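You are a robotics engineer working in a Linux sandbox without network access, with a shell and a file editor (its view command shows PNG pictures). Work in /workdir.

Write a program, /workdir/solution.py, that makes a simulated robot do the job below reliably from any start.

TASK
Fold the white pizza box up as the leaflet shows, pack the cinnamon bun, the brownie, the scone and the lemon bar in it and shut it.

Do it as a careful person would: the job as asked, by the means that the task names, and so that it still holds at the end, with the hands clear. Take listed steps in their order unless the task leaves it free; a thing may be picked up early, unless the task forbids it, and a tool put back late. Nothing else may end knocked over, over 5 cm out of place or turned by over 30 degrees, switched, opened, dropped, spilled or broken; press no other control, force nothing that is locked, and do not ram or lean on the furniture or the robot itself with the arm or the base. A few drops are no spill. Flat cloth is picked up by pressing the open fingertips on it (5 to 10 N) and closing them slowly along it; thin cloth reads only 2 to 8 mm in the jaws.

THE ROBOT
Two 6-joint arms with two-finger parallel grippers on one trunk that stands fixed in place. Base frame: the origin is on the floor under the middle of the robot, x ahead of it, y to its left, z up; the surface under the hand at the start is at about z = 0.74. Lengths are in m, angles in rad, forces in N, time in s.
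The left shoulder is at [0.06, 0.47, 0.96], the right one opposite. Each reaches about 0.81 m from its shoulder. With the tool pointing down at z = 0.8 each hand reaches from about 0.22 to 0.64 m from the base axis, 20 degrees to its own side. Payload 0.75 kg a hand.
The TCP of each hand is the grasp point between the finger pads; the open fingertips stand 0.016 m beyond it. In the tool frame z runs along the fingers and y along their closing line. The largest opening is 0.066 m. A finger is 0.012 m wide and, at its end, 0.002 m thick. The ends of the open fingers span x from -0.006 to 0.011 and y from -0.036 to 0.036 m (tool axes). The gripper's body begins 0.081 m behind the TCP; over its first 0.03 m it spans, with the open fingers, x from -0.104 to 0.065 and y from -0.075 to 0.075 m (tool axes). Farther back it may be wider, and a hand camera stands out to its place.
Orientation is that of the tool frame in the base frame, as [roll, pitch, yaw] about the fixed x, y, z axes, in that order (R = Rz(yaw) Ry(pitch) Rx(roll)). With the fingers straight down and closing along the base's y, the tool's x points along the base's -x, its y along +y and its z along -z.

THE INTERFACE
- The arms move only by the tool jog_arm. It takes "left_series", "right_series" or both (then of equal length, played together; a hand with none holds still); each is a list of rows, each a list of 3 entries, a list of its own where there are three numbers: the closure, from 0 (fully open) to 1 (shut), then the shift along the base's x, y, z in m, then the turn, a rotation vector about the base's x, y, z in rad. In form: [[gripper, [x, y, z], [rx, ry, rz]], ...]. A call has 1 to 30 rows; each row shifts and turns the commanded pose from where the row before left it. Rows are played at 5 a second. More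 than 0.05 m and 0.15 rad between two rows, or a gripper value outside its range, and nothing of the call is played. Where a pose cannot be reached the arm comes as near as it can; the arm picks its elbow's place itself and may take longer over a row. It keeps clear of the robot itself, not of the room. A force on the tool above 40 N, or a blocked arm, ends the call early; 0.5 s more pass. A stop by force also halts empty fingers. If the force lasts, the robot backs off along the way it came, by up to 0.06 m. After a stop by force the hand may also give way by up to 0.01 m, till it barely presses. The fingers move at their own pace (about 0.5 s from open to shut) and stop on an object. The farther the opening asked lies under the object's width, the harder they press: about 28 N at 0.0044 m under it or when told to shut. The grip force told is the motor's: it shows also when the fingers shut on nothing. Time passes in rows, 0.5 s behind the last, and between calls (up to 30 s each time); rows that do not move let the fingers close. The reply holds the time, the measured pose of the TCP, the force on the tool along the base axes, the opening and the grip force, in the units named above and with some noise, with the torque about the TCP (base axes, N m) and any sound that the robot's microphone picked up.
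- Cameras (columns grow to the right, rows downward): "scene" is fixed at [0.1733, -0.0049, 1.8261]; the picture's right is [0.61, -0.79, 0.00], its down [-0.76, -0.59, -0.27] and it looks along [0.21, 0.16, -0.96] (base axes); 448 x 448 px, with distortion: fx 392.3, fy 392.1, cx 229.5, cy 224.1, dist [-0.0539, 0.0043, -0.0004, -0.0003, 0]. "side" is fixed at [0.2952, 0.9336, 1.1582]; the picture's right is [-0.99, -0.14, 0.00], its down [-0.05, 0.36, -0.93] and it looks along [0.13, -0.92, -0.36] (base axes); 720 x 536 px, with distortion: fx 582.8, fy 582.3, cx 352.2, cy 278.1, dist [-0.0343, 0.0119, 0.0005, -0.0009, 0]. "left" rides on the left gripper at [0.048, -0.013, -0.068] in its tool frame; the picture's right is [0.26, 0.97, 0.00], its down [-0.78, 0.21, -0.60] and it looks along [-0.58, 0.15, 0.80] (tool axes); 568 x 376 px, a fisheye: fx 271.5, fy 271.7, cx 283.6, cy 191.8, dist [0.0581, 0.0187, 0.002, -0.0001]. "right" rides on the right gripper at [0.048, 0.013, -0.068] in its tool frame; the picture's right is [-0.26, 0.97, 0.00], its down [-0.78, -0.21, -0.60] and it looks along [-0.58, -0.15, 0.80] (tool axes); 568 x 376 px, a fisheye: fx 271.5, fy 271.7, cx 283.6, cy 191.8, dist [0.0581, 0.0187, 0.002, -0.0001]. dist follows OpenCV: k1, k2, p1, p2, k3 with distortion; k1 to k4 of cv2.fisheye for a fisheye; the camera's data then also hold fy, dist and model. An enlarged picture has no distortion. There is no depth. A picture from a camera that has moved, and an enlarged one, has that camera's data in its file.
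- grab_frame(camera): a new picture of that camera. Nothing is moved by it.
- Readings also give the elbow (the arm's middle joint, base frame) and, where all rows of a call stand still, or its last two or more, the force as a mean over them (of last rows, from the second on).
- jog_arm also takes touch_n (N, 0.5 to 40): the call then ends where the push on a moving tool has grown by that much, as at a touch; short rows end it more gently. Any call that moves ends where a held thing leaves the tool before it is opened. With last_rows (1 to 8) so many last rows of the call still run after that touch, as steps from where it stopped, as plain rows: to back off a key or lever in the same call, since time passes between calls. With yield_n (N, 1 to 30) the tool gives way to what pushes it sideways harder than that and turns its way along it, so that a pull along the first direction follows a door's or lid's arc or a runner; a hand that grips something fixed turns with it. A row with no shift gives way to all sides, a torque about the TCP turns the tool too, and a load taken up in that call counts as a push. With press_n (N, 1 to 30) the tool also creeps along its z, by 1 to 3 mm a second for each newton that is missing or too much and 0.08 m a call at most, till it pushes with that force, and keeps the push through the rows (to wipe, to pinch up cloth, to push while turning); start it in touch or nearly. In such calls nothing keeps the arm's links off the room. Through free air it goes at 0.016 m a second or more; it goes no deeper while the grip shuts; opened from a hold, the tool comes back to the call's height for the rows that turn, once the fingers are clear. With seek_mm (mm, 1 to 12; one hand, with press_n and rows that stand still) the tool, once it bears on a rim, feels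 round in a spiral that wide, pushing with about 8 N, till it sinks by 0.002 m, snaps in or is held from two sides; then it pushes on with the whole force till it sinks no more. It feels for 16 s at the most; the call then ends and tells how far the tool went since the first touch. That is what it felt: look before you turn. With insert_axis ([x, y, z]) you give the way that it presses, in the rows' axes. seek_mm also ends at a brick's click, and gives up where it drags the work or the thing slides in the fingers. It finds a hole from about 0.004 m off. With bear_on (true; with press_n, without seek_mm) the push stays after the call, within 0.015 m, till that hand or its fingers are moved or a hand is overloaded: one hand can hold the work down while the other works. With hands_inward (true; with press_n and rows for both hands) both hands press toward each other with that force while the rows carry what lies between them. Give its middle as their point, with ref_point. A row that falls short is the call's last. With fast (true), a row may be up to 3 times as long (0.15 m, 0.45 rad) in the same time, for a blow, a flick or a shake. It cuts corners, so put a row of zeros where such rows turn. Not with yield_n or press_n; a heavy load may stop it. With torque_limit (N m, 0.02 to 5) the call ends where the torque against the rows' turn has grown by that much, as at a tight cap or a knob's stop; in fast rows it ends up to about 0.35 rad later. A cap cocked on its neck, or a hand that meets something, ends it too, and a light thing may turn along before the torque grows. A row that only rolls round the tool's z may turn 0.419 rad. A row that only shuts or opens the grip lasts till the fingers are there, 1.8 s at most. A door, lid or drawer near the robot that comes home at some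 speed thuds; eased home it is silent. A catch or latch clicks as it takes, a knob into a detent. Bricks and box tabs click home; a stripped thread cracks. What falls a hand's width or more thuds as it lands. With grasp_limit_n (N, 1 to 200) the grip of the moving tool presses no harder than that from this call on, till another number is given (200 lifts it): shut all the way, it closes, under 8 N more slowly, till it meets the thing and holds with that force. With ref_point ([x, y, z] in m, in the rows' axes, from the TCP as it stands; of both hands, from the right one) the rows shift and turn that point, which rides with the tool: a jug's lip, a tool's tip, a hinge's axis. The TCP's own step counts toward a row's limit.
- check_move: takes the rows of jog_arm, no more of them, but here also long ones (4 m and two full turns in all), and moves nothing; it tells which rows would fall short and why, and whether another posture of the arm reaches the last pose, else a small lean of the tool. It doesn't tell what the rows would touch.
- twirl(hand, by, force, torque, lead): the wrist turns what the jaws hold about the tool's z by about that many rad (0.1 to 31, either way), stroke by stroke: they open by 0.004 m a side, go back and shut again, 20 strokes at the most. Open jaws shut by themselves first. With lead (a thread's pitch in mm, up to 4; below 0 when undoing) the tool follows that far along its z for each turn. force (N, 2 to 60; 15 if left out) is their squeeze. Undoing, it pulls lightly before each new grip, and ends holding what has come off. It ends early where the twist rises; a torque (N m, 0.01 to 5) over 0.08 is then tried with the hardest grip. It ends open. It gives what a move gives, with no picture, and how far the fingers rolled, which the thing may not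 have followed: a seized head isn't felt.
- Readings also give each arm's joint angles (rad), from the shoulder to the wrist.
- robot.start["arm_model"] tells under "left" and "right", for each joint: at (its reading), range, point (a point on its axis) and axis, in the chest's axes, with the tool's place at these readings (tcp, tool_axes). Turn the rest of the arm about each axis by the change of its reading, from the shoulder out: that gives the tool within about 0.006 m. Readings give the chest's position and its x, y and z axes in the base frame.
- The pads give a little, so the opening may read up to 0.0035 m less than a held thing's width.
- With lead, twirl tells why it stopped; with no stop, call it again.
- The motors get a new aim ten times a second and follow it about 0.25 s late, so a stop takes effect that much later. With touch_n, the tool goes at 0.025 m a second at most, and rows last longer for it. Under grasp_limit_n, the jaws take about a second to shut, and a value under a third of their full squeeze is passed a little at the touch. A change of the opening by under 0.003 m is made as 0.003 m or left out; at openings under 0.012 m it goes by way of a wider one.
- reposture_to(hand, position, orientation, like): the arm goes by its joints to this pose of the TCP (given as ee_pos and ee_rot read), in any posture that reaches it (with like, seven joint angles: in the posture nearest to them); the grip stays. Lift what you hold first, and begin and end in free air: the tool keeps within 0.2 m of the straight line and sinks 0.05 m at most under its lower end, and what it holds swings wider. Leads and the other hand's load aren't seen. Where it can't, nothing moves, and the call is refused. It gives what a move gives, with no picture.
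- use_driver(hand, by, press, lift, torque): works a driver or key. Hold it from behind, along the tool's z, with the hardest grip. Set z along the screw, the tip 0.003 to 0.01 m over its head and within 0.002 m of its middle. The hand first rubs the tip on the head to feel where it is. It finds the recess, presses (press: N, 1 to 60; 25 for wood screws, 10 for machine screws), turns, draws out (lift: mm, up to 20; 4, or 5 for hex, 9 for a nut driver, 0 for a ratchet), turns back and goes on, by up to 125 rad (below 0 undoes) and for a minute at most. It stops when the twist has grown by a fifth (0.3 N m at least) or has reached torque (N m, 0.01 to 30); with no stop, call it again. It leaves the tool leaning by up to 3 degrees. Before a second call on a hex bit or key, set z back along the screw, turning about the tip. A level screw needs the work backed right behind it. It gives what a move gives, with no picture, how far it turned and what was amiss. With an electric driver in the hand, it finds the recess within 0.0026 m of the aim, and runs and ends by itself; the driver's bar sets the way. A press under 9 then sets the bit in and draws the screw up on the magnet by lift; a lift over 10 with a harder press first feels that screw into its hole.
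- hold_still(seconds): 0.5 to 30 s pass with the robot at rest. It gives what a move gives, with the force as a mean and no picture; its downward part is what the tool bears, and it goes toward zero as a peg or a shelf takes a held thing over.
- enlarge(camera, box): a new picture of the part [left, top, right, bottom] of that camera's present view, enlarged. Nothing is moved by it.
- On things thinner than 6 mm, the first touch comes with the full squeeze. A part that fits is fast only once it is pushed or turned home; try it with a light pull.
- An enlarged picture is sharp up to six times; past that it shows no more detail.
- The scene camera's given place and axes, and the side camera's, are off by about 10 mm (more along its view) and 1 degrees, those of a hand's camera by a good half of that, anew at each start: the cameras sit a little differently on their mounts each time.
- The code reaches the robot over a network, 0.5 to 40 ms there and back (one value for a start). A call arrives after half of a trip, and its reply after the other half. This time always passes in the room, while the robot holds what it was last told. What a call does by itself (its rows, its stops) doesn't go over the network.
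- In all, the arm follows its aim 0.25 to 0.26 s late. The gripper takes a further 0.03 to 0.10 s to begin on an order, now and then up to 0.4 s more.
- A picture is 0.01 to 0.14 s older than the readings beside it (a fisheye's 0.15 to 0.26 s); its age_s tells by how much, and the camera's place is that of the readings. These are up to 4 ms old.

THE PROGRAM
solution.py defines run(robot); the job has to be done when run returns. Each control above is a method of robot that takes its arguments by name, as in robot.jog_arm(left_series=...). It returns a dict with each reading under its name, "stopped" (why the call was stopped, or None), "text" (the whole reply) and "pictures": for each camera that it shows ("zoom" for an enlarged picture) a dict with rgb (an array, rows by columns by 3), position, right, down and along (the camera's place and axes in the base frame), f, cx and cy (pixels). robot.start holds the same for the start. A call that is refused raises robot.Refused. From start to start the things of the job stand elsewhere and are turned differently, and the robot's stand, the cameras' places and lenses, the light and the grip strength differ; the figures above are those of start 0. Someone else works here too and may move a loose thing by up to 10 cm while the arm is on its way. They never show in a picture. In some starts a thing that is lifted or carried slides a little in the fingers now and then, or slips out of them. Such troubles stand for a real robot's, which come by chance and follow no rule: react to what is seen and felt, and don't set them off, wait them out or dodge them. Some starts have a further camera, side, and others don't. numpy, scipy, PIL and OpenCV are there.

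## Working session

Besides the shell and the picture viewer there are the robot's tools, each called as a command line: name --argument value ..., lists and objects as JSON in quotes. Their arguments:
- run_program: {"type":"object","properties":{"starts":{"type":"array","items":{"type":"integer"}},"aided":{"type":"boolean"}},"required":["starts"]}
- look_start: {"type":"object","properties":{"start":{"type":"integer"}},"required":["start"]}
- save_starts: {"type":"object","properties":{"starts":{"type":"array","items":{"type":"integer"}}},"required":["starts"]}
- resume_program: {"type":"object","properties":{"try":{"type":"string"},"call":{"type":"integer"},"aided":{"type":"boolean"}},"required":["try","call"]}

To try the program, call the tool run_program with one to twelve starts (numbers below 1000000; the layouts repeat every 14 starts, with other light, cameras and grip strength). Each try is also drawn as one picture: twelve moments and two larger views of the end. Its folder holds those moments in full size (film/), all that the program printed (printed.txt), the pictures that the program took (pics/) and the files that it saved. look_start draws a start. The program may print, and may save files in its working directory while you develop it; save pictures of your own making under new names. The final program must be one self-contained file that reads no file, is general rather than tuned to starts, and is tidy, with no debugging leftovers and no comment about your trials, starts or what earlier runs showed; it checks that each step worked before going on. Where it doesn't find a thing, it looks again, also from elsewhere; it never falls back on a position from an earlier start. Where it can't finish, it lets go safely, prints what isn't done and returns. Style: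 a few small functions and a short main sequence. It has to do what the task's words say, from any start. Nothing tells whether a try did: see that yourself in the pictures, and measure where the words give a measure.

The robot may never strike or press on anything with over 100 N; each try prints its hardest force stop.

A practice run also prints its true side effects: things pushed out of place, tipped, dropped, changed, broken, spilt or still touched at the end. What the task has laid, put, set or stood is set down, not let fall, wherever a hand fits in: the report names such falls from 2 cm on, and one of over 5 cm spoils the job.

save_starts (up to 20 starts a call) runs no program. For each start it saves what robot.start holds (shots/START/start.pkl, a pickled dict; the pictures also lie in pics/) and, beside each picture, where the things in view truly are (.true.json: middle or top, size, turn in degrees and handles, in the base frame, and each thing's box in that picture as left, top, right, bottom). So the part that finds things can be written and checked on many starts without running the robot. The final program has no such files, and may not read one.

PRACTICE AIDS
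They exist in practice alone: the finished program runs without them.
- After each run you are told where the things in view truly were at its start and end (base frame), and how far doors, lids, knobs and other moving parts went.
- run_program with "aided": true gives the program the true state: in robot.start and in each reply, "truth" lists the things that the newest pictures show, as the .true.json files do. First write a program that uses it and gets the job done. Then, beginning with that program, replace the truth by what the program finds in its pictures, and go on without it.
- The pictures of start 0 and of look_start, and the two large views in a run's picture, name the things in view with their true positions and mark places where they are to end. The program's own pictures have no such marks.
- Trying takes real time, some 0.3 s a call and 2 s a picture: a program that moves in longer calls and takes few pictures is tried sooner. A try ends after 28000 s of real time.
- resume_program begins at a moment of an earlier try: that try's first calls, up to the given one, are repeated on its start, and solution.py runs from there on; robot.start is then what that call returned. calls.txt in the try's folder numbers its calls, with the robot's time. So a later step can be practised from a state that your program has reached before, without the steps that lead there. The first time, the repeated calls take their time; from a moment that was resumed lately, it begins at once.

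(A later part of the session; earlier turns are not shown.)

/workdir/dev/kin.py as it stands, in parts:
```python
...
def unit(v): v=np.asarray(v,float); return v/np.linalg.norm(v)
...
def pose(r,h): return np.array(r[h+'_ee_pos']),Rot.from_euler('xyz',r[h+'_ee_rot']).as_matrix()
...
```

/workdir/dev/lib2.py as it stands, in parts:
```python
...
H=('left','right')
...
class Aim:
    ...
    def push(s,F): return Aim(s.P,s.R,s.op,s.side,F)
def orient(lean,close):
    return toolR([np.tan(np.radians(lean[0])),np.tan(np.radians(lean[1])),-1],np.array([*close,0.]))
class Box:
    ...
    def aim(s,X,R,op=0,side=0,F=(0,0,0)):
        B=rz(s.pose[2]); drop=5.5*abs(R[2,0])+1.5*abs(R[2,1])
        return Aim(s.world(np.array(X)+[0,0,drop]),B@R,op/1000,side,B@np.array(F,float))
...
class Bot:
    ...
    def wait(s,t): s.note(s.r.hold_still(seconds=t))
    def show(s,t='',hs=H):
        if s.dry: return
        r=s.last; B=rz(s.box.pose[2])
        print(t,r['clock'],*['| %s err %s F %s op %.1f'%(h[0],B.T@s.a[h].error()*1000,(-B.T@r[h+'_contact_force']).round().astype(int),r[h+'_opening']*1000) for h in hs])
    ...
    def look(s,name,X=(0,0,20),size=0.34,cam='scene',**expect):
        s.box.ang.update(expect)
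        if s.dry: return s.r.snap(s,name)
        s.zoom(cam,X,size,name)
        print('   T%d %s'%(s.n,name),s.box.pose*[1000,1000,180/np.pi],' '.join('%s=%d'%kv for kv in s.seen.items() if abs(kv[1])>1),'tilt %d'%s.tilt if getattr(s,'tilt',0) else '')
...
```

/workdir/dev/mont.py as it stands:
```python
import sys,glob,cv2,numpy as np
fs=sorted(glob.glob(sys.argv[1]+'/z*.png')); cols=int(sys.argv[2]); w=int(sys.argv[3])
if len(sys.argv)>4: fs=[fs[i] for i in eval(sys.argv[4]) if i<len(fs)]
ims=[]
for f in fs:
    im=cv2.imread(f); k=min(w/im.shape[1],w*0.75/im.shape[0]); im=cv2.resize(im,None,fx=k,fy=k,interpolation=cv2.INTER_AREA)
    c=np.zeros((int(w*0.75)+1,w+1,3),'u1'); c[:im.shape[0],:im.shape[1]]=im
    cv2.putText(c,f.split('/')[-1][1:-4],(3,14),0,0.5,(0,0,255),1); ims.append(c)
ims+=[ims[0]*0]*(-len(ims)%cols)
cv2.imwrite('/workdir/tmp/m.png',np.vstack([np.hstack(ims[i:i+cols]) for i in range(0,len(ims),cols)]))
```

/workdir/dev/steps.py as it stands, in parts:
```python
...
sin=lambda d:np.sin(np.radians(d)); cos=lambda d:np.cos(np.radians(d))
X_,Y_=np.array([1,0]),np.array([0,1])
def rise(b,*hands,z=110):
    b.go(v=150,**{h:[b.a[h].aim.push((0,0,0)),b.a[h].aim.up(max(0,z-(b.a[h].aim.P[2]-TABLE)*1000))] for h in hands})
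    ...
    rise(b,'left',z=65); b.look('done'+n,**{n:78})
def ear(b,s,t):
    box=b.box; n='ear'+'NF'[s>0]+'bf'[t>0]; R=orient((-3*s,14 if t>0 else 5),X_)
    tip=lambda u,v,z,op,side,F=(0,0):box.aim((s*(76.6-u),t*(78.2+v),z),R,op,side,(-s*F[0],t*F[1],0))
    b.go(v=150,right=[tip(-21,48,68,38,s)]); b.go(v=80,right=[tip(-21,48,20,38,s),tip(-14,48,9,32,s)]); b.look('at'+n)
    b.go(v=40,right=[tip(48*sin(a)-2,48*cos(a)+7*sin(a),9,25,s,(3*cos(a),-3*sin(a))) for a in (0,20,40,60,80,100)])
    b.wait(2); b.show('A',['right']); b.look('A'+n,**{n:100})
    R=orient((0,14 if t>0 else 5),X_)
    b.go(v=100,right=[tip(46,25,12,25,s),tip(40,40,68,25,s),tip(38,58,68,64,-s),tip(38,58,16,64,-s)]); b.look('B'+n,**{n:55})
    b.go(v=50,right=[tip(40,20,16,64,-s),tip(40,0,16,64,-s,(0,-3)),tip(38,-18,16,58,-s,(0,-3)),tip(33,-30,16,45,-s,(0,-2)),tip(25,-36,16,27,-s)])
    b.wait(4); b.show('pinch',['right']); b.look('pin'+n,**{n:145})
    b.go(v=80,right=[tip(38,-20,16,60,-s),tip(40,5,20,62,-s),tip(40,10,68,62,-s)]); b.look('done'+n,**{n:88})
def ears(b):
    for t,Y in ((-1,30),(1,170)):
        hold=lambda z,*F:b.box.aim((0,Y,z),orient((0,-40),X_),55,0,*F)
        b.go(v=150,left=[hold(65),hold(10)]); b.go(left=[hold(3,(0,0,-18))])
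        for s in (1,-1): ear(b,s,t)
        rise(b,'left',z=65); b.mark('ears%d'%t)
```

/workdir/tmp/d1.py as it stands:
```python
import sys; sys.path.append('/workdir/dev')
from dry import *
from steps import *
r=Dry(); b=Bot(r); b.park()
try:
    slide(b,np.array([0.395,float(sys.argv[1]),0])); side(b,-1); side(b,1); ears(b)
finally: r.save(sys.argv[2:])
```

resume_program --try "023_start1" --call 34 --aided true

```text
start 1: the program crashed; ended at 132 s after 44 calls; force stops 0; side effects: bun box inner is still touched; picture: runs/024_start1/film.png
truly, at the start (base frame, m): white pizza box middle [0.39, 0.006, 0.741], turned 180.0 degrees; cinnamon bun middle [0.442, 0.301, 0.762], turned 17.0 degrees; white pizza box inside top [0.39, 0.004, 0.743], turned 180.0 degrees; brownie middle [0.356, 0.277, 0.761], turned 23.0 degrees; scone middle [0.328, 0.365, 0.763], turned 37.0 degrees; lemon bar middle [0.414, 0.39, 0.76], turned 102.0 degrees; white pizza box right side middle [0.287, 0.006, 0.741], turned to -0.0 degrees (shut 90.0, open 0.0); white pizza box right back ear middle [0.287, -0.101, 0.741], turned to 0.0 degrees (shut 90.0, open 0.0); white pizza box right front ear middle [0.288, 0.114, 0.741], turned to -0.0 degrees (shut 90.0, open 0.0); white pizza box back wall middle [0.389, -0.101, 0.741], turned to -0.0 degrees (shut 90.0, open 0.0); white pizza box front wall middle [0.39, 0.113, 0.741], turned to -0.0 degrees (shut 90.0, open 0.0); white pizza box wall top middle [0.39, 0.142, 0.741], turned to -0.0 degrees (shut 90.0, open 0.0); white pizza box right lid wing middle [0.298, -0.206, 0.741], turned to 0.0 degrees (shut 90.0, open 0.0); white pizza box left side middle [0.492, 0.006, 0.741], turned to -0.0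 degrees (shut 90.0, open 0.0); white pizza box inner wall middle [0.39, 0.171, 0.741], turned to 0.0 degrees (shut 90.0, open 0.0); white pizza box lid middle [0.389, -0.203, 0.741], turned to 0.0 degrees (shut 90.0, open 0.0)
truly, at the end (base frame, m): white pizza box middle [0.299, -0.149, 0.742], turned 149.0 degrees; cinnamon bun middle [0.442, 0.301, 0.762], turned 17.0 degrees; white pizza box inside top [0.298, -0.15, 0.743], turned 149.0 degrees; brownie middle [0.356, 0.277, 0.761], turned 23.0 degrees; scone middle [0.328, 0.365, 0.763], turned 37.0 degrees; lemon bar middle [0.414, 0.39, 0.76], turned 102.0 degrees; white pizza box inner wall middle [0.385, -0.008, 0.741], turned to 0.2 degrees (shut 90.0, open 0.0); white pizza box wall top middle [0.37, -0.033, 0.742], turned to 0.3 degrees (shut 90.0, open 0.0); white pizza box left front ear middle [0.41, -0.096, 0.77], turned to 32.4 degrees (shut 90.0, open 0.0); white pizza box front wall middle [0.355, -0.057, 0.742], turned to -0.7 degrees (shut 90.0, open 0.0); white pizza box left side middle [0.369, -0.192, 0.767], turned to 77.2 degrees (shut 90.0, open 0.0); white pizza box right front ear middle [0.285, -0.014, 0.767], turned to -1.0 degrees (shut 90.0, open 0.0); white pizza box left back ear middle [0.304, -0.245, 0.773], turned to 87.3 degrees (shut 90.0, open 0.0); white pizza box right side middle [0.229, -0.106, 0.767], turned to 77.1 degrees (shut 90.0, open 0.0); white pizza box right back ear middle [0.211, -0.189, 0.773], turned to 86.0 degrees (shut 90.0, open 0.0); white pizza box back wall middle [0.243, -0.24, 0.742], turned to 0.2 degrees (shut 90.0, open 0.0)
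truly, parts that move: white pizza box right side turns from 90 (shut) to 0 (open) degrees: -0 at the start, -0 to 136.4 on the way, 77.1 at the end; white pizza box right back ear turns from 90 (shut) to 0 (open) degrees: 0 at the start, -3.8 to 149.6 on the way, 86 at the end; white pizza box right front ear turns from 90 (shut) to 0 (open) degrees: -0 at the start, -3.8 to -0 on the way, -1 at the end; white pizza box back wall turns from 90 (shut) to 0 (open) degrees: -0 at the start, -0 to 1 on the way, 0.2 at the end; white pizza box front wall turns from 90 (shut) to 0 (open) degrees: -0 at the start, -4.2 to 0.1 on the way, -0.7 at the end; white pizza box wall top turns from 90 (shut) to 0 (open) degrees: -0 at the start, -0 to 1.3 on the way, 0.3 at the end; white pizza box right lid wing turns from 90 (shut) to 0 (open) degrees: 0 at the start, 0 to 0 on the way, 0 at the end; white pizza box left side turns from 90 (shut) to 0 (open) degrees: -0 at the start, -0 to 133.4 on the way, 77.2 at the end
78 
   T5 doneearFb [ 392.6 -150.7   -3.9] earFb=87 sideN=78 sideF=75 
   T6 atearNb [ 392.6 -150.8   -3.9] sideN=78 sideF=75 
A 92.5 | r err [0.4 4.6 0.7] F [ 3  4 -2] op 25.5
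   T7 AearNb [ 392.7 -150.9   -4. ] earNb=121 earFb=87 sideN=86 sideF=75 
   T8 BearNb [ 392.7 -151.    -4. ] earNb=66 sideN=79 sideF=75 
pinch 102.7 | r err [ 0.3 -0.3 -0.6] F [ 3  5 -2] op 27.0
   T9 pinearNb [ 392.6 -151.1   -4. ] earNb=149 sideN=87 sideF=75 earFb=87 
   T10 doneearNb [ 392.7 -151.    -4. ] earNb=86 sideN=77 sideF=75 earFb=87 
MARK ears-1 call 63
   T11 atearFf [ 393.4 -151.9   -4. ] sideF=75 sideN=77 earFb=87 earNb=86 
A 119.6 | r err [-11.1  13.2   4.4] F [ -2 -13   1] op 26.0
   T12 AearFf [ 334.7 -156.2  -20.8] earFf=62 inner=1 front=-4 rim=1 sideF=88 sideN=77 earFb=87 earNb=86 tilt 1
  >> 121.7 stopped in row 6 (right hand): the held thing left the tool; the commanded pose is now the measured one
   T13 BearFf [ 303.3 -150.1  -30.1] earFf=32 front=-1 sideF=77 sideN=77 earFb=87 earNb=86 
pinch 129.6 | r err [ 1.4  4.9 12. ] F [-1 -5  3] op 26.8
   T14 pinearFf [ 299.  -148.8  -31.5] sideF=82 earFf=32 earFb=87 sideN=77 earNb=86 
   T15 doneearFf [ 299.1 -148.8  -31.5] earFf=32 sideF=77 earFb=87 sideN=77 earNb=86 
Traceback (most recent call last):
  File "solution.py", line 5, in run
    ears(b)
    ~~~~^^^
  File "/workdir/dev/steps.py", line 48, in ears
    for s in (1,-1): ear(b,s,t)
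                     ~~~^^^^^^^
  File "/workdir/dev/steps.py", line 36, in ear
    b.go(v=150,right=[tip(-21,48,68,38,s)]); b.go(v=80,right=[tip(-21,48,20,38,s),tip(-14,48,9,32,s)]); b.look('at'+n)
    ~~~~^^^^^^^^^^^^^^^^^^^^^^^^^^^^^^^^^^^
  File "/workdir/dev/lib2.py", line 92, in go
    steps.append({h:(s.a[h].solve(a),a) for h,a in mid.items()})
                     ~~~~~~~~~~~~^^^
  File "/workdir/dev/lib2.py", line 44, in solve
    if q is None or (q-s.off<LO).any() or (q-s.off>HI).any() or q[2]-s.off[2]<0.42: raise Unreachable('%s hand, %s %s'%(s.h,a.P*1000,q if q is None else q.round(2).tolist()))
                                                                                    ^^^^^^^^^^^^^^^^^^^^^^^^^^^^^^^^^^^^^^^^^^^^^^^^^^^^^^^^^^^^^^^^^^^^^^^^^^^^^^^^^^^^^^^^^^
lib2.Unreachable: right hand, [329.  -41.5 809.4] [0.97, 0.53, 1.65, -0.01, 0.72, 3.1]
```

```bash
cd /workdir; head -8 runs/024_start1/printed.txt; python3 dev/mont.py runs/024_start1 4 330 "[1,2,3,4,10,11,12,13]"
```

```text
   T1 atearFb [ 392.2 -150.    -4.1] sideN=78 sideF=76 
A 71.1 | r err [2.3 4.8 2.3] F [ 3  4 -2] op 24.7
   T2 AearFb [ 392.4 -150.1   -4. ] earFb=121 sideF=84 sideN=78 
   T3 BearFb [ 392.3 -150.3   -4. ] earFb=66 sideN=78 sideF=77 
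pinch 81.3 | r err [ 4.1 -0.8  1.2] F [ 3  5 -2] op 27.0
   T4 pinearFb [ 392.4 -150.6   -4. ] earFb=151 sideF=82 sideN=78 
   T5 doneearFb [ 392.6 -150.7   -3.9] earFb=87 sideN=78 sideF=75 
   T6 atearNb [ 392.6 -150.8   -3.9] sideN=78 sideF=75 
```

View /workdir/tmp/m.png

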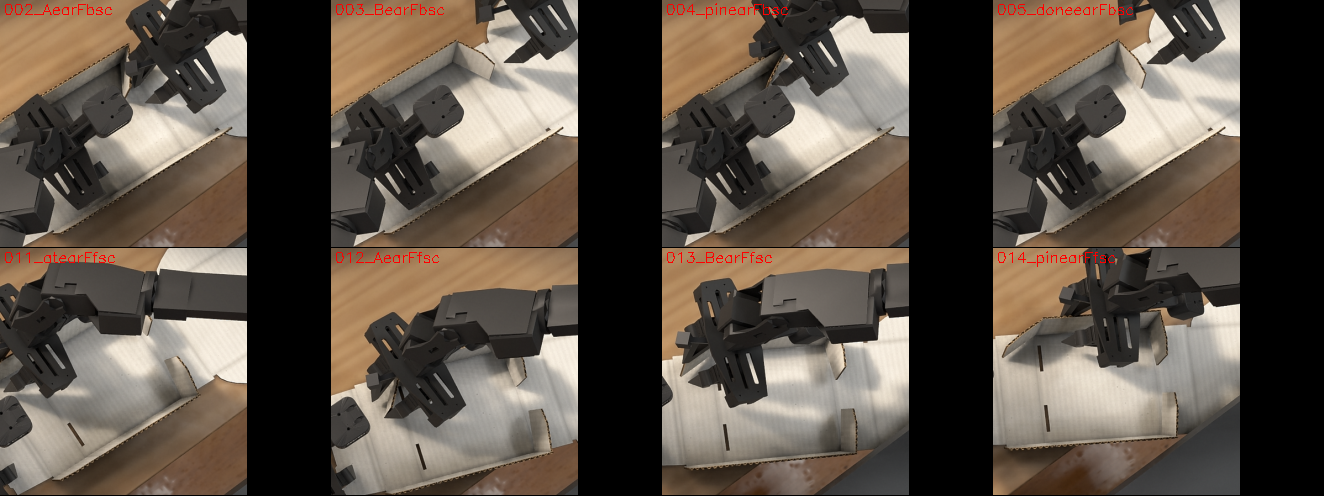

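```bash
cd /workdir; python3 - <<'EOF'
s=open('dev/steps.py').read()
a=s.index('def ear(b,s,t):')
s=s[:a]+'''def ear(b,s,t):
    box=b.box; n='ear'+'NF'[s>0]+'bf'[t>0]; h=H[t<0]; R=orient((-3*s,-25 if t>0 else 8),X_)
    tip=lambda u,v,z,op,side,F=(0,0):box.aim((s*(76.6-u),t*(78.2+v),z),R,op,side,(-s*F[0],t*F[1],0))
    go=lambda v,*way:b.go(v=v,**{h:list(way)})
    go(150,tip(-21,45,68,38,s)); go(80,tip(-21,45,20,38,s),tip(-14,45,9,32,s))
    if t>0: R=orient((0,-32),X_)
    go(40,*[tip(46*sin(a)-2,46*cos(a)+7*sin(a),9,25,s,(3*cos(a),-3*sin(a))) for a in (0,20,40,60,80,100)])
    b.wait(2); b.show('A',[h]); b.look('A'+n,**{n:110})
    R=orient((0,-30 if t>0 else 5),X_)
    go(100,tip(46,25,12,25,s),tip(40,40,68,25,s),tip(38,58,68,64,-s),tip(38,50,16,64,-s)); b.look('B'+n,**{n:60})
    if t>0: R=orient((0,-36),X_)
    go(50,tip(40,20,16,64,-s),tip(40,0,16,64,-s,(0,-3)),tip(38,-18,16,58,-s,(0,-3)),tip(33,-30,16,45,-s,(0,-2)),tip(25,-36,16,27,-s))
    b.wait(4); b.show('pinch',[h]); b.look('pin'+n,**{n:145})
    go(80,tip(38,-20,16,60,-s),tip(40,10,20,62,-s),tip(40,20,68,62,-s)); b.look('done'+n,**{n:88})
def backears(b):
    hold=lambda z,*F:b.box.aim((0,30,z),orient((0,-40),X_),55,0,*F)
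    b.go(v=150,left=[hold(65),hold(10)]); b.go(left=[hold(3,(0,0,-18))])
    for s in (1,-1): ear(b,s,-1)
    rise(b,'left',z=70); b.go(v=150,left=[b.box.aim((0,130,80),orient((0,-30),X_),40)])
def rhold(b,z,F=(0,0,0),X=0): return b.box.aim((X,-20,z),orient((0,22),X_),50,0,F)
def frontears(b):
    b.go(v=150,right=[rhold(b,70),rhold(b,10)]); b.go(right=[rhold(b,3,(0,0,-18))])
    for s in (1,-1): ear(b,s,1)
def raisefront(b):
    box=b.box; R=orient((0,-22),Y_)
    def tip(Y,z,op=50,F=(0,0)): return box.aim((0,Y,z),R,op,1,(0,*F))
    def arc(t,r,N,T,op=50): return tip(81.6+r*cos(t)+1.5*sin(t),r*sin(t),op,(-N*cos(t)-T*sin(t),T*cos(t)-N*sin(t)))
    b.go(v=150,left=[tip(194,70),tip(194,10)]); b.go(v=70,left=[tip(193,0,50,(0,-5))])
    b.go(v=30,left=[tip(187,0,50,(-9,-6))],right=[rhold(b,3,(0,3,-18))]); b.show('in')
    b.go(v=25,left=[arc(0,105,9,0)]+[arc(t,105,8,2) for t in (5,12,20,28)]); b.wait(1); b.show('up'); b.look('upfront',(0,60,20),front=28)
    b.go(v=60,left=[tip(188,48),tip(197,40),tip(197,3)],right=[rhold(b,3,(0,0,-18))]); b.look('restfront',(0,60,20),front=11)
    b.go(v=50,left=[tip(180,4,50,(-3,0))]+[arc(t,r,0,3,55) for t,r in ((15,94),(30,94),(45,92),(60,88),(75,80),(92,70))]); b.wait(3); b.show('90'); b.look('90front',(0,60,20),front=90)
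    b.go(v=80,left=[arc(t,r,0,0,55) for t,r in ((70,85),(50,100),(42,125))]+[tip(200,130,20)]); b.look('51front',(0,60,20),front=51)
def shift(b,d):
    b.go(right=[rhold(b,3,(0,0,-10))]); b.box.pose[:2]+=np.array(d)/1000; F=np.r_[7*unit(d),-10]
    a=b.R.aim; b.go(v=60,right=[a.push(F),rhold(b,3,F),rhold(b,3,(0,0,-18))]); b.show('shift'); b.look('shift',(0,60,20))
def roll(b):
    box=b.box; X=-10
    def tip(Y,z,lean,op,F=(0,0)): return box.aim((X,Y,z),orient((10,-lean),Y_),op,-1,(0,*F))
    b.go(v=100,left=[tip(175,120,27,0),tip(165,62,27,0)])
    b.go(v=50,left=[tip(150,62,27,0),tip(120,80,27,0,(-3,0)),tip(84,90,27,0,(-5,0)),tip(66,88,25,20,(-6,-2)),tip(52,80,18,40,(-5,-5)),tip(43,67,9,50,(-3,-7)),tip(40,54,0,52,(-1,-8))])
    b.show('horiz'); b.look('horiz',(0,60,20),front=90,rim=80,inner=10)
    b.go(v=30,left=[tip(42,38,0,48,(2,-8)),tip(50,25,0,35,(3,-6)),tip(60,16,0,24,(0,-3))]); b.show('down'); b.look('down',(0,60,20),rim=90,inner=65)
    b.go(v=30,left=[tip(72,12,0,12),tip(78,12,0,0)]); b.wait(1); b.show('click'); b.look('click',(0,60,20),inner=90)
    b.go(v=60,left=[tip(62,12,0,32),tip(62,75,0,32)]); b.look('rolled',(0,60,20))
'''
open('dev/steps.py','w').write(s)
s=open('tmp/d1.py').read().replace('ears(b)','backears(b); frontears(b); raisefront(b); shift(b,(0,70)); roll(b)')
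open('tmp/d1.py','w').write(s)
EOF
python3 tmp/d1.py -0.165 2>&1 | cut -c1-190 | tail -21
```

```text
doneearNb  78s 25:fish/table | l el0.77 p0.77 r1.0..1.0 r el2.09 p0.54 r2.1..2.2 | l:0:f+/floor,0:f-/floor r:
Traceback (most recent call last):
  File "/workdir/tmp/d1.py", line 6, in <module>
    slide(b,np.array([0.395,float(sys.argv[1]),0])); side(b,-1); side(b,1); backears(b); frontears(b); raisefront(b); shift(b,(0,70)); roll(b)
                                                                                         ~~~~~~~~~^^^
  File "/workdir/dev/steps.py", line 55, in frontears
    for s in (1,-1): ear(b,s,1)
                     ~~~^^^^^^^
  File "/workdir/dev/steps.py", line 37, in ear
    go(150,tip(-21,45,68,38,s)); go(80,tip(-21,45,20,38,s),tip(-14,45,9,32,s))
    ~~^^^^^^^^^^^^^^^^^^^^^^^^^
  File "/workdir/dev/steps.py", line 36, in <lambda>
    go=lambda v,*way:b.go(v=v,**{h:list(way)})
                     ~~~~^^^^^^^^^^^^^^^^^^^^^
  File "/workdir/dev/lib2.py", line 92, in go
    steps.append({h:(s.a[h].solve(a),a) for h,a in mid.items()})
                     ~~~~~~~~~~~~^^^
  File "/workdir/dev/lib2.py", line 44, in solve
    if q is None or (q-s.off<LO).any() or (q-s.off>HI).any() or q[2]-s.off[2]<0.42: raise Unreachable('%s hand, %s %s'%(s.h,a.P*1000,q if q is None else q.round(2).tolist()))
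                                                                                    ^^^^^^^^^^^^^^^^^^^^^^^^^^^^^^^^^^^^^^^^^^^^^^^^^^^^^^^^^^^^^^^^^^^^^^^^^^^^^^^^^^^^^^^^^^
lib2.Unreachable: left hand, [492.6 -41.8 810.4] None
```

```bash
cd /workdir; cat solution.py; echo ------; cat dev/lib2.py
```

```text
import sys; sys.path.append('/workdir/dev')
from steps import *
def run(robot):
    b=Bot(robot,'/workdir/runs/023_start1/sideF.state')
    ears(b)
------
import numpy as np, cv2, pickle, time
from scipy.optimize import least_squares
from kin import *
from cam import *
from model import *
np.set_printoptions(linewidth=200,suppress=True,precision=1)
H=('left','right')
FRIC=np.array([3,14,11,4,3,7])*1e-3; KJ=np.array([80,220,200,65,100,30.]); SAG=np.array([0,2.7,2.5,15,11,0])*1e-3
CAL1={'left':([-19.2,10.6,-9.9,66.1,-52.0,-25.4],[-11.5,-3.7,-1.2,1.9,-5.9,-0.8]),'right':([-19.3,5.2,1.8,49.3,22.8,-8.5],[3.6,-0.8,-4.3,2.7,-12.2,-0.8])}
class Unreachable(Exception): pass
def grav(h,q):
    p,R,P,A=chain(h,q); e,w=P[2],P[3]; t=np.zeros(6)
    for c,u,m in zip([(SH[h]+e)/2,(e+w)/2,w+R[:,2]*0.1-R[:,0]*0.02],[2,4,6],[0.8,0.9,0.85]): t[:u]+=np.cross(A[:u],c-P[:u])[:,2]*m*9.81
    return t
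def tipof(op,side=0): return np.array([0.004,side*op/2,0.016])
class Aim:
    """a fingertip (side: -1, 1; 0: between them) at P, base frame"""
    def __init__(s,P,R,op,side=0,F=(0,0,0)): s.P,s.R,s.op,s.side,s.F=np.array(P,float),R,op,side,np.array(F,float)
    def tcp(s): return s.P-s.R@tipof(s.op,s.side)
    def toward(s,o,u):
        return Aim(s.P+u*(o.P-s.P),rv(u*lg(o.R@s.R.T))@s.R,s.op+u*(o.op-s.op),s.side+u*(o.side-s.side),s.F+u*(o.F-s.F))
    def up(s,d): return Aim(s.P+[0,0,d/1000],s.R,s.op,s.side)
    def push(s,F): return Aim(s.P,s.R,s.op,s.side,F)
def orient(lean,close):
    return toolR([np.tan(np.radians(lean[0])),np.tan(np.radians(lean[1])),-1],np.array([*close,0.]))
class Box:
    def __init__(s,pose): s.pose=np.array(pose,float); s.ang={n:0. for n in PANELS}
    def world(s,X): return np.array(X,float)@rz(s.pose[2]).T/1000+[s.pose[0],s.pose[1],TABLE]
    def aim(s,X,R,op=0,side=0,F=(0,0,0)):
        B=rz(s.pose[2]); drop=5.5*abs(R[2,0])+1.5*abs(R[2,1])
        return Aim(s.world(np.array(X)+[0,0,drop]),B@R,op/1000,side,B@np.array(F,float))
class Arm:
    def __init__(s,h,r):
        s.h=h; s.off=np.array(CAL1[h][0])/1e3; s.base=np.array(CAL1[h][1])/1e3
        s.base[2]+={'left':0.001,'right':0.003}[h]
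        s.q=joints(r,h); s.dir=np.zeros(6); s.reset(pose(r,h),r[h+'_opening'])
    def reset(s,cmd,op):
        s.cmd=cmd; s.des=s.q.copy(); s.sent=s.q.copy(); p,R=s.true(); s.aim=Aim(p+R@tipof(op),R,op)
    def true(s,q=None):
        p,R=fk(s.h,(s.q if q is None else q)+s.off); B=rv(s.base[3:])
        return SH[s.h]+B@(p-SH[s.h])+s.base[:3],B@R
    def solve(s,a):
        B=rv(s.base[3:]); q=ik(s.h,SH[s.h]+B.T@(a.tcp()-s.base[:3]-SH[s.h]),B.T@a.R)
        if q is None or (q-s.off<LO).any() or (q-s.off>HI).any() or q[2]-s.off[2]<0.42: raise Unreachable('%s hand, %s %s'%(s.h,a.P*1000,q if q is None else q.round(2).tolist()))
        return q-s.off
    def command(s,q,a):
        want=q+jac(s.h,q).T@np.r_[a.F,np.cross(a.R@tipof(a.op,a.side),a.F)]/KJ
        s.dir=np.clip(s.dir+(want-s.sent)/0.001,-1,1); s.sent=want; s.des=q; s.aim=a
        return fk(s.h,want+FRIC*s.dir+SAG*grav(s.h,q))
    def error(s):
        p,R=s.true(); return p+R@tipof(s.aim.op,s.aim.side)-s.aim.P
class Bot:
    def __init__(s,robot,resume=None,calls=0):
        s.r=robot; s.last=robot.start; s.n=0; s.calls=0; s.dry=type(robot).__name__=='Dry'
        if resume: s.a,s.fixed,s.box,s.calls=pickle.load(open(resume,'rb'))
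        else:
            s.a={h:Arm(h,s.last) for h in H}; s.fixed={c:robot.start['pictures'].get(c) for c in ('scene','side')}; s.box=Box([0.3897,0.0061,0])
        s.L,s.R=s.a['left'],s.a['right']
    def mark(s,name):
        if not s.dry: pickle.dump((s.a,s.fixed,s.box,s.calls),open(name+'.state','wb')); print('MARK',name,'call',s.calls)
    def note(s,r):
        s.last=r; s.calls+=1
        for h,a in s.a.items(): a.q=joints(r,h)
        for l in r['text'].split('\n'):
            if l and not l.startswith(('clock','left_','right_','chest','left joints','right joints','stops so far')): print('  >>',r['clock'],l[:150])
        return r
    def sync(s,h,q):
        p,R=fk(h,q)
        s.note(s.r.reposture_to(hand=h,position=p.tolist(),orientation=Rot.from_matrix(R).as_euler('xyz').tolist(),like=np.insert(q*SG[h],2,0).tolist()))
        s.a[h].reset((p,R),s.a[h].aim.op)
    def play(s,steps,**kw):
        rows={h:[] for h in steps[0]}
        for st in steps:
            mv={}
            for h,(q,a) in st.items():
                arm=s.a[h]; p,R=arm.command(q,a); mv[h]=p-arm.cmd[0],lg(R@arm.cmd[1].T); arm.cmd=(p,R)
            n=1+int(max(max(np.linalg.norm(d)/0.049,np.linalg.norm(t)/0.147) for d,t in mv.values()))
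            for h,(d,t) in mv.items(): rows[h]+=[[float(np.clip(1-st[h][1].op/0.066,0,1)),(d/n).tolist(),(t/n).tolist()]]*n
            if s.dry: s.r.see(s)
        for i in range(0,len(next(iter(rows.values()))),30):
            r=s.note(s.r.jog_arm(**{h+'_series':x[i:i+30] for h,x in rows.items()},**kw))
            if r['stopped']:
                for h in H: s.a[h].reset(pose(r,h),s.a[h].aim.op)
                return r['stopped']
    def go(s,v=100,w=0.7,kw={},**ways):
        steps=[]; at={h:s.a[h].aim for h in ways}
        for k in range(max(map(len,ways.values()))):
            to={h:x[min(k,len(x)-1)] for h,x in ways.items()}
            n=int(np.ceil(max(max(np.linalg.norm(b.tcp()-at[h].tcp())*5000/v,np.linalg.norm(lg(b.R@at[h].R.T))*5/w,abs(b.op-at[h].op)/0.022,np.linalg.norm(b.F-at[h].F)/5,0.5) for h,b in to.items())))
            for u in np.arange(1,n+1)/n:
                mid={h:at[h].toward(b,u) for h,b in to.items()}
                steps.append({h:(s.a[h].solve(a),a) for h,a in mid.items()})
            at=to
        return s.play(steps,**kw)
    def swing(s,**to):
        Q={h:(s.a[h].des,s.a[h].solve(a)) for h,a in to.items()}
        n=2+int(max(max(np.abs(b-a).max()/0.12,np.linalg.norm(fk(h,a)[0]-fk(h,b)[0])/0.04) for h,(a,b) in Q.items()))
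        return s.play([{h:(a+u*(b-a),to[h]) for h,(a,b) in Q.items()} for u in np.arange(1,n+1)/n])
    def wait(s,t): s.note(s.r.hold_still(seconds=t))
    def show(s,t='',hs=H):
        if s.dry: return
        r=s.last; B=rz(s.box.pose[2])
        print(t,r['clock'],*['| %s err %s F %s op %.1f'%(h[0],B.T@s.a[h].error()*1000,(-B.T@r[h+'_contact_force']).round().astype(int),r[h+'_opening']*1000) for h in hs])
    def pic(s,cam,name='',box=None):
        r=s.r.enlarge(camera=cam,box=[int(b) for b in box]) if box is not None else s.r.grab_frame(camera=cam)
        p=r['pictures']['zoom' if box is not None else cam]; s.calls+=1
        s.n+=1; name='%03d_%s%s'%(s.n,name,cam[:2])
        cv2.imwrite('z'+name+'.png',p['rgb'][:,:,::-1])
        s.absorb(r.get('truth') or [])
        pickle.dump(dict(p=p,cam=cam,q={h:a.q for h,a in s.a.items()},op={h:s.last[h+'_opening'] for h in H},truth=r.get('truth'),pose=s.box.pose,ang=s.box.ang),open(name+'.pkl','wb'))
        return p
    def absorb(s,T):
        obs={}; s.seen={}
        for t in T:
            n=NAMES.get(t['name'][16:])
            if n: s.box.ang[n]=t['now']; obs[n]=t['centre']; s.seen[n]=t['now']
            elif t['name']=='white pizza box': obs['floor']=t['centre']; s.tilt=t['tilt']; yaw=t['yaw']
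        if 'floor' not in obs: return
        F=frames(s.box.ang); C={}
        for n in obs:
            if n=='floor' or PANELS[n][0] in obs:
                P=np.array(PANELS[n][3]); C[n]=F[n][0]@np.r_[(P.min(0)+P.max(0))/2,1.5]+F[n][1]
        y0=s.box.pose[2]+(np.radians(yaw-180)-s.box.pose[2]+np.pi)%(2*np.pi)-np.pi
        s.box.pose=least_squares(lambda x:np.r_[np.ravel([(rz(x[2])@C[n]/1000)[:2]+x[:2]-obs[n][:2] for n in C]),(x[2]-y0)*0.08],np.r_[obs['floor'][:2],y0],loss='soft_l1',f_scale=0.0005).x
    def zoom(s,cam,X,size,name=''):
        if s.dry: return
        p=s.fixed[cam]; hh,ww=p['rgb'].shape[:2]; X=s.box.world(X)
        u,v=project(p,X); a=min(size*p['f']/np.linalg.norm(X-p['position'])/2,ww/2); b=a*hh/ww
        u=np.clip(u,a,ww-a); v=np.clip(v,b,hh-b)
        return s.pic(cam,name,[u-a,v-b,u+a,v+b])
    def look(s,name,X=(0,0,20),size=0.34,cam='scene',**expect):
        s.box.ang.update(expect)
        if s.dry: return s.r.snap(s,name)
        s.zoom(cam,X,size,name)
        print('   T%d %s'%(s.n,name),s.box.pose*[1000,1000,180/np.pi],' '.join('%s=%d'%kv for kv in s.seen.items() if abs(kv[1])>1),'tilt %d'%s.tilt if getattr(s,'tilt',0) else '')
    def park(s):
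        for h in H: s.sync(h,np.array([0.5*(1 if h=='right' else -1),-0.1,1.7,0,1.3,0]))
```

```bash
cd /workdir; cat dev/steps.py; echo ------; cat dev/dry.py; echo -----; cat tmp/d1.py
```

```text
from lib2 import *
sin=lambda d:np.sin(np.radians(d)); cos=lambda d:np.cos(np.radians(d))
X_,Y_=np.array([1,0]),np.array([0,1])
def rise(b,*hands,z=110):
    b.go(v=150,**{h:[b.a[h].aim.push((0,0,0)),b.a[h].aim.up(max(0,z-(b.a[h].aim.P[2]-TABLE)*1000))] for h in hands})
def slide(b,goal):
    box=b.box; L,R=orient((0,-25),X_),orient((0,10),X_)
    at=lambda z,F:dict(left=box.aim((0,160,z),L,50,0,(0,0,F)),right=box.aim((0,-100,z),R,50,0,(0,0,F)))
    b.swing(**at(60,0)); b.go(**{h:[a,at(3,-10)[h]] for h,a in at(3,0).items()})
    start=box.pose.copy(); way=[]
    for u in np.linspace(0,1,6):
        box.pose=start+u*(goal-start); w=at(3,-10); way.append(w)
        for a in w.values(): a.F[:2]=4*unit(goal[:2]-start[:2])
    b.go(v=60,**{h:[w[h] for w in way]+[at(3,0)[h]] for h in H}); b.show('slid')
    rise(b,*H,z=60); b.look('slid')
def side(b,s):
    box=b.box; n='side'+'NF'[s>0]
    hold=lambda z,*F:box.aim((-22*s,45 if s<0 else 25,z),orient((0,-40),X_),50,0,*F)
    R=orient((7,0) if s<0 else (-7,0),X_)
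    def tip(u,z,Y,op=66,out=0,up=0): return box.aim((s*(76.6+u),Y,z),R,op,s,(s*out,0,up))
    def arc(t,r,Y,op,N,T): return tip(r*cos(t)+1.5*sin(t),r*sin(t),Y,op,-N*cos(t)-T*sin(t),T*cos(t)-N*sin(t))
    Y=0 if s<0 else -20
    b.go(v=150,left=[hold(65)],right=[tip(57,65,Y)])
    b.go(left=[hold(3),hold(3,(0,0,-19))],right=[tip(57,8,Y),tip(56,0,Y,up=-5)],v=70); b.show('down')
    b.go(v=30,left=[hold(3,(5*s,0,-19))],right=[tip(51,0,Y,out=-12,up=-6)]); b.show('in')
    b.go(v=20,right=[tip(51,0,Y,out=-12)]+[arc(t,50,Y,66,12,4) for t in (6,14,22,30)]); b.show('up'); b.look('up'+n,**{n:35})
    b.go(v=60,left=[hold(3,(0,0,-19))],right=[tip(48,24,Y),tip(60,22,Y),tip(58,2,Y)]); b.look('rest'+n,**{n:14})
    R=orient((5,10) if s<0 else (-7,12),X_)
    b.go(v=40,left=[hold(3,(3*s,0,-19))],right=[tip(48,2,Y,50,-7),tip(42,12,Y,50,-8,1),tip(34,22,Y,45,-8,1),tip(23,30,Y,40,-8,1)]+[arc(t,38,Y,op,0,6) for t,op in ((75,35),(90,30),(105,30),(120,30),(135,30))])
    b.wait(5); b.show('over'); b.look('over'+n,**{n:130})
    b.go(v=80,left=[hold(3,(0,0,-15))],right=[arc(t,r,Y,op,0,0) for t,r,op in ((110,38,35),(85,40,45),(65,42,50))]+[tip(18,70,Y,50)])
    rise(b,'left',z=65); b.look('done'+n,**{n:78})
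def ear(b,s,t):
    box=b.box; n='ear'+'NF'[s>0]+'bf'[t>0]; h=H[t<0]; R=orient((-3*s,-25 if t>0 else 8),X_)
    tip=lambda u,v,z,op,side,F=(0,0):box.aim((s*(76.6-u),t*(78.2+v),z),R,op,side,(-s*F[0],t*F[1],0))
    go=lambda v,*way:b.go(v=v,**{h:list(way)})
    go(150,tip(-21,45,68,38,s)); go(80,tip(-21,45,20,38,s),tip(-14,45,9,32,s))
    if t>0: R=orient((0,-32),X_)
    go(40,*[tip(46*sin(a)-2,46*cos(a)+7*sin(a),9,25,s,(3*cos(a),-3*sin(a))) for a in (0,20,40,60,80,100)])
    b.wait(2); b.show('A',[h]); b.look('A'+n,**{n:110})
    R=orient((0,-30 if t>0 else 5),X_)
    go(100,tip(46,25,12,25,s),tip(40,40,68,25,s),tip(38,58,68,64,-s),tip(38,50,16,64,-s)); b.look('B'+n,**{n:60})
    if t>0: R=orient((0,-36),X_)
    go(50,tip(40,20,16,64,-s),tip(40,0,16,64,-s,(0,-3)),tip(38,-18,16,58,-s,(0,-3)),tip(33,-30,16,45,-s,(0,-2)),tip(25,-36,16,27,-s))
    b.wait(4); b.show('pinch',[h]); b.look('pin'+n,**{n:145})
    go(80,tip(38,-20,16,60,-s),tip(40,10,20,62,-s),tip(40,20,68,62,-s)); b.look('done'+n,**{n:88})
def backears(b):
    hold=lambda z,*F:b.box.aim((0,30,z),orient((0,-40),X_),55,0,*F)
    b.go(v=150,left=[hold(65),hold(10)]); b.go(left=[hold(3,(0,0,-18))])
    for s in (1,-1): ear(b,s,-1)
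    rise(b,'left',z=70); b.go(v=150,left=[b.box.aim((0,130,80),orient((0,-30),X_),40)])
def rhold(b,z,F=(0,0,0),X=0): return b.box.aim((X,-20,z),orient((0,22),X_),50,0,F)
def frontears(b):
    b.go(v=150,right=[rhold(b,70),rhold(b,10)]); b.go(right=[rhold(b,3,(0,0,-18))])
    for s in (1,-1): ear(b,s,1)
def raisefront(b):
    box=b.box; R=orient((0,-22),Y_)
    def tip(Y,z,op=50,F=(0,0)): return box.aim((0,Y,z),R,op,1,(0,*F))
    def arc(t,r,N,T,op=50): return tip(81.6+r*cos(t)+1.5*sin(t),r*sin(t),op,(-N*cos(t)-T*sin(t),T*cos(t)-N*sin(t)))
    b.go(v=150,left=[tip(194,70),tip(194,10)]); b.go(v=70,left=[tip(193,0,50,(0,-5))])
    b.go(v=30,left=[tip(187,0,50,(-9,-6))],right=[rhold(b,3,(0,3,-18))]); b.show('in')
    b.go(v=25,left=[arc(0,105,9,0)]+[arc(t,105,8,2) for t in (5,12,20,28)]); b.wait(1); b.show('up'); b.look('upfront',(0,60,20),front=28)
    b.go(v=60,left=[tip(188,48),tip(197,40),tip(197,3)],right=[rhold(b,3,(0,0,-18))]); b.look('restfront',(0,60,20),front=11)
    b.go(v=50,left=[tip(180,4,50,(-3,0))]+[arc(t,r,0,3,55) for t,r in ((15,94),(30,94),(45,92),(60,88),(75,80),(92,70))]); b.wait(3); b.show('90'); b.look('90front',(0,60,20),front=90)
    b.go(v=80,left=[arc(t,r,0,0,55) for t,r in ((70,85),(50,100),(42,125))]+[tip(200,130,20)]); b.look('51front',(0,60,20),front=51)
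def shift(b,d):
    b.go(right=[rhold(b,3,(0,0,-10))]); b.box.pose[:2]+=np.array(d)/1000; F=np.r_[7*unit(d),-10]
    a=b.R.aim; b.go(v=60,right=[a.push(F),rhold(b,3,F),rhold(b,3,(0,0,-18))]); b.show('shift'); b.look('shift',(0,60,20))
def roll(b):
    box=b.box; X=-10
    def tip(Y,z,lean,op,F=(0,0)): return box.aim((X,Y,z),orient((10,-lean),Y_),op,-1,(0,*F))
    b.go(v=100,left=[tip(175,120,27,0),tip(165,62,27,0)])
    b.go(v=50,left=[tip(150,62,27,0),tip(120,80,27,0,(-3,0)),tip(84,90,27,0,(-5,0)),tip(66,88,25,20,(-6,-2)),tip(52,80,18,40,(-5,-5)),tip(43,67,9,50,(-3,-7)),tip(40,54,0,52,(-1,-8))])
    b.show('horiz'); b.look('horiz',(0,60,20),front=90,rim=80,inner=10)
    b.go(v=30,left=[tip(42,38,0,48,(2,-8)),tip(50,25,0,35,(3,-6)),tip(60,16,0,24,(0,-3))]); b.show('down'); b.look('down',(0,60,20),rim=90,inner=65)
    b.go(v=30,left=[tip(72,12,0,12),tip(78,12,0,0)]); b.wait(1); b.show('click'); b.look('click',(0,60,20),inner=90)
    b.go(v=60,left=[tip(62,12,0,32),tip(62,75,0,32)]); b.look('rolled',(0,60,20))
------
import sys; sys.path.append('/workdir/dev')
from lib2 import *
import clear as C
class Dry:
    dry=True
    def __init__(s):
        s.start=pickle.load(open('/workdir/shots/1/start.pkl','rb')); s.st=dict(s.start,text='',stopped=None); s.ims=[]; s.worst={}; s.rows=0; s.q={}
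    def hands(s,b): return {h:C.parts(h,*a.true(a.des),a.aim.op,a.des+a.off) for h,a in b.a.items()}
    def see(s,b):
        s.rows+=1; A=s.hands(b); w=s.worst
        for h,a in b.a.items():
            w[h[0]]=min(w.get(h[0],(9,'')),C.static(A[h])); s.st[h+'_joint angles']=np.insert(a.des*SG[h],2,0); s.q.setdefault(h,[]).append(a.des)
        if s.rows%2==0 and np.linalg.norm(b.L.true(b.L.des)[0]-b.R.true(b.R.des)[0])<0.4: w['hh']=min(w.get('hh',(9,'')),C.handhand(A['left'],A['right']))
    def snap(s,b,name):
        A=s.hands(b); s.worst['hh']=min(s.worst.get('hh',(9,'')),C.handhand(A['left'],A['right']))
        Q={h:np.array(q) for h,q in s.q.items()}
        print('%-8s'%name,'%3.0fs'%(s.rows*0.2),' '.join('%d:%s'%(v[0]*1000,v[1]) for k,v in s.worst.items() if v[0]<0.03),'|',*['%s el%.2f p%.2f r%.1f..%.1f'%(h[0],q[:,2].min(),q[:,4].min(),q[:,5].min(),q[:,5].max()) for h,q in Q.items()],'|',*[h[0]+':'+','.join('%d:%s'%x for x in C.topanels(A[h],b.box.pose,b.box.ang)) for h in H])
        s.worst={}; s.q={}; s.ims.append((name,C.draw(A,b.box.pose,b.box.ang,name)))
    def jog_arm(s,**k): return s.st
    def hold_still(s,seconds): s.rows+=int(seconds*5); return s.st
    def reposture_to(s,hand,like,**k): s.st[hand+'_joint angles']=like; return s.st
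    def save(s,names):
        ims=[im for n,im in s.ims if n in names]
        if ims: cv2.imwrite('/workdir/tmp/m.png',np.vstack(ims))
-----
import sys; sys.path.append('/workdir/dev')
from dry import *
from steps import *
r=Dry(); b=Bot(r); b.park()
try:
    slide(b,np.array([0.395,float(sys.argv[1]),0])); side(b,-1); side(b,1); backears(b); frontears(b); raisefront(b); shift(b,(0,70)); roll(b)
finally: r.save(sys.argv[2:])
```

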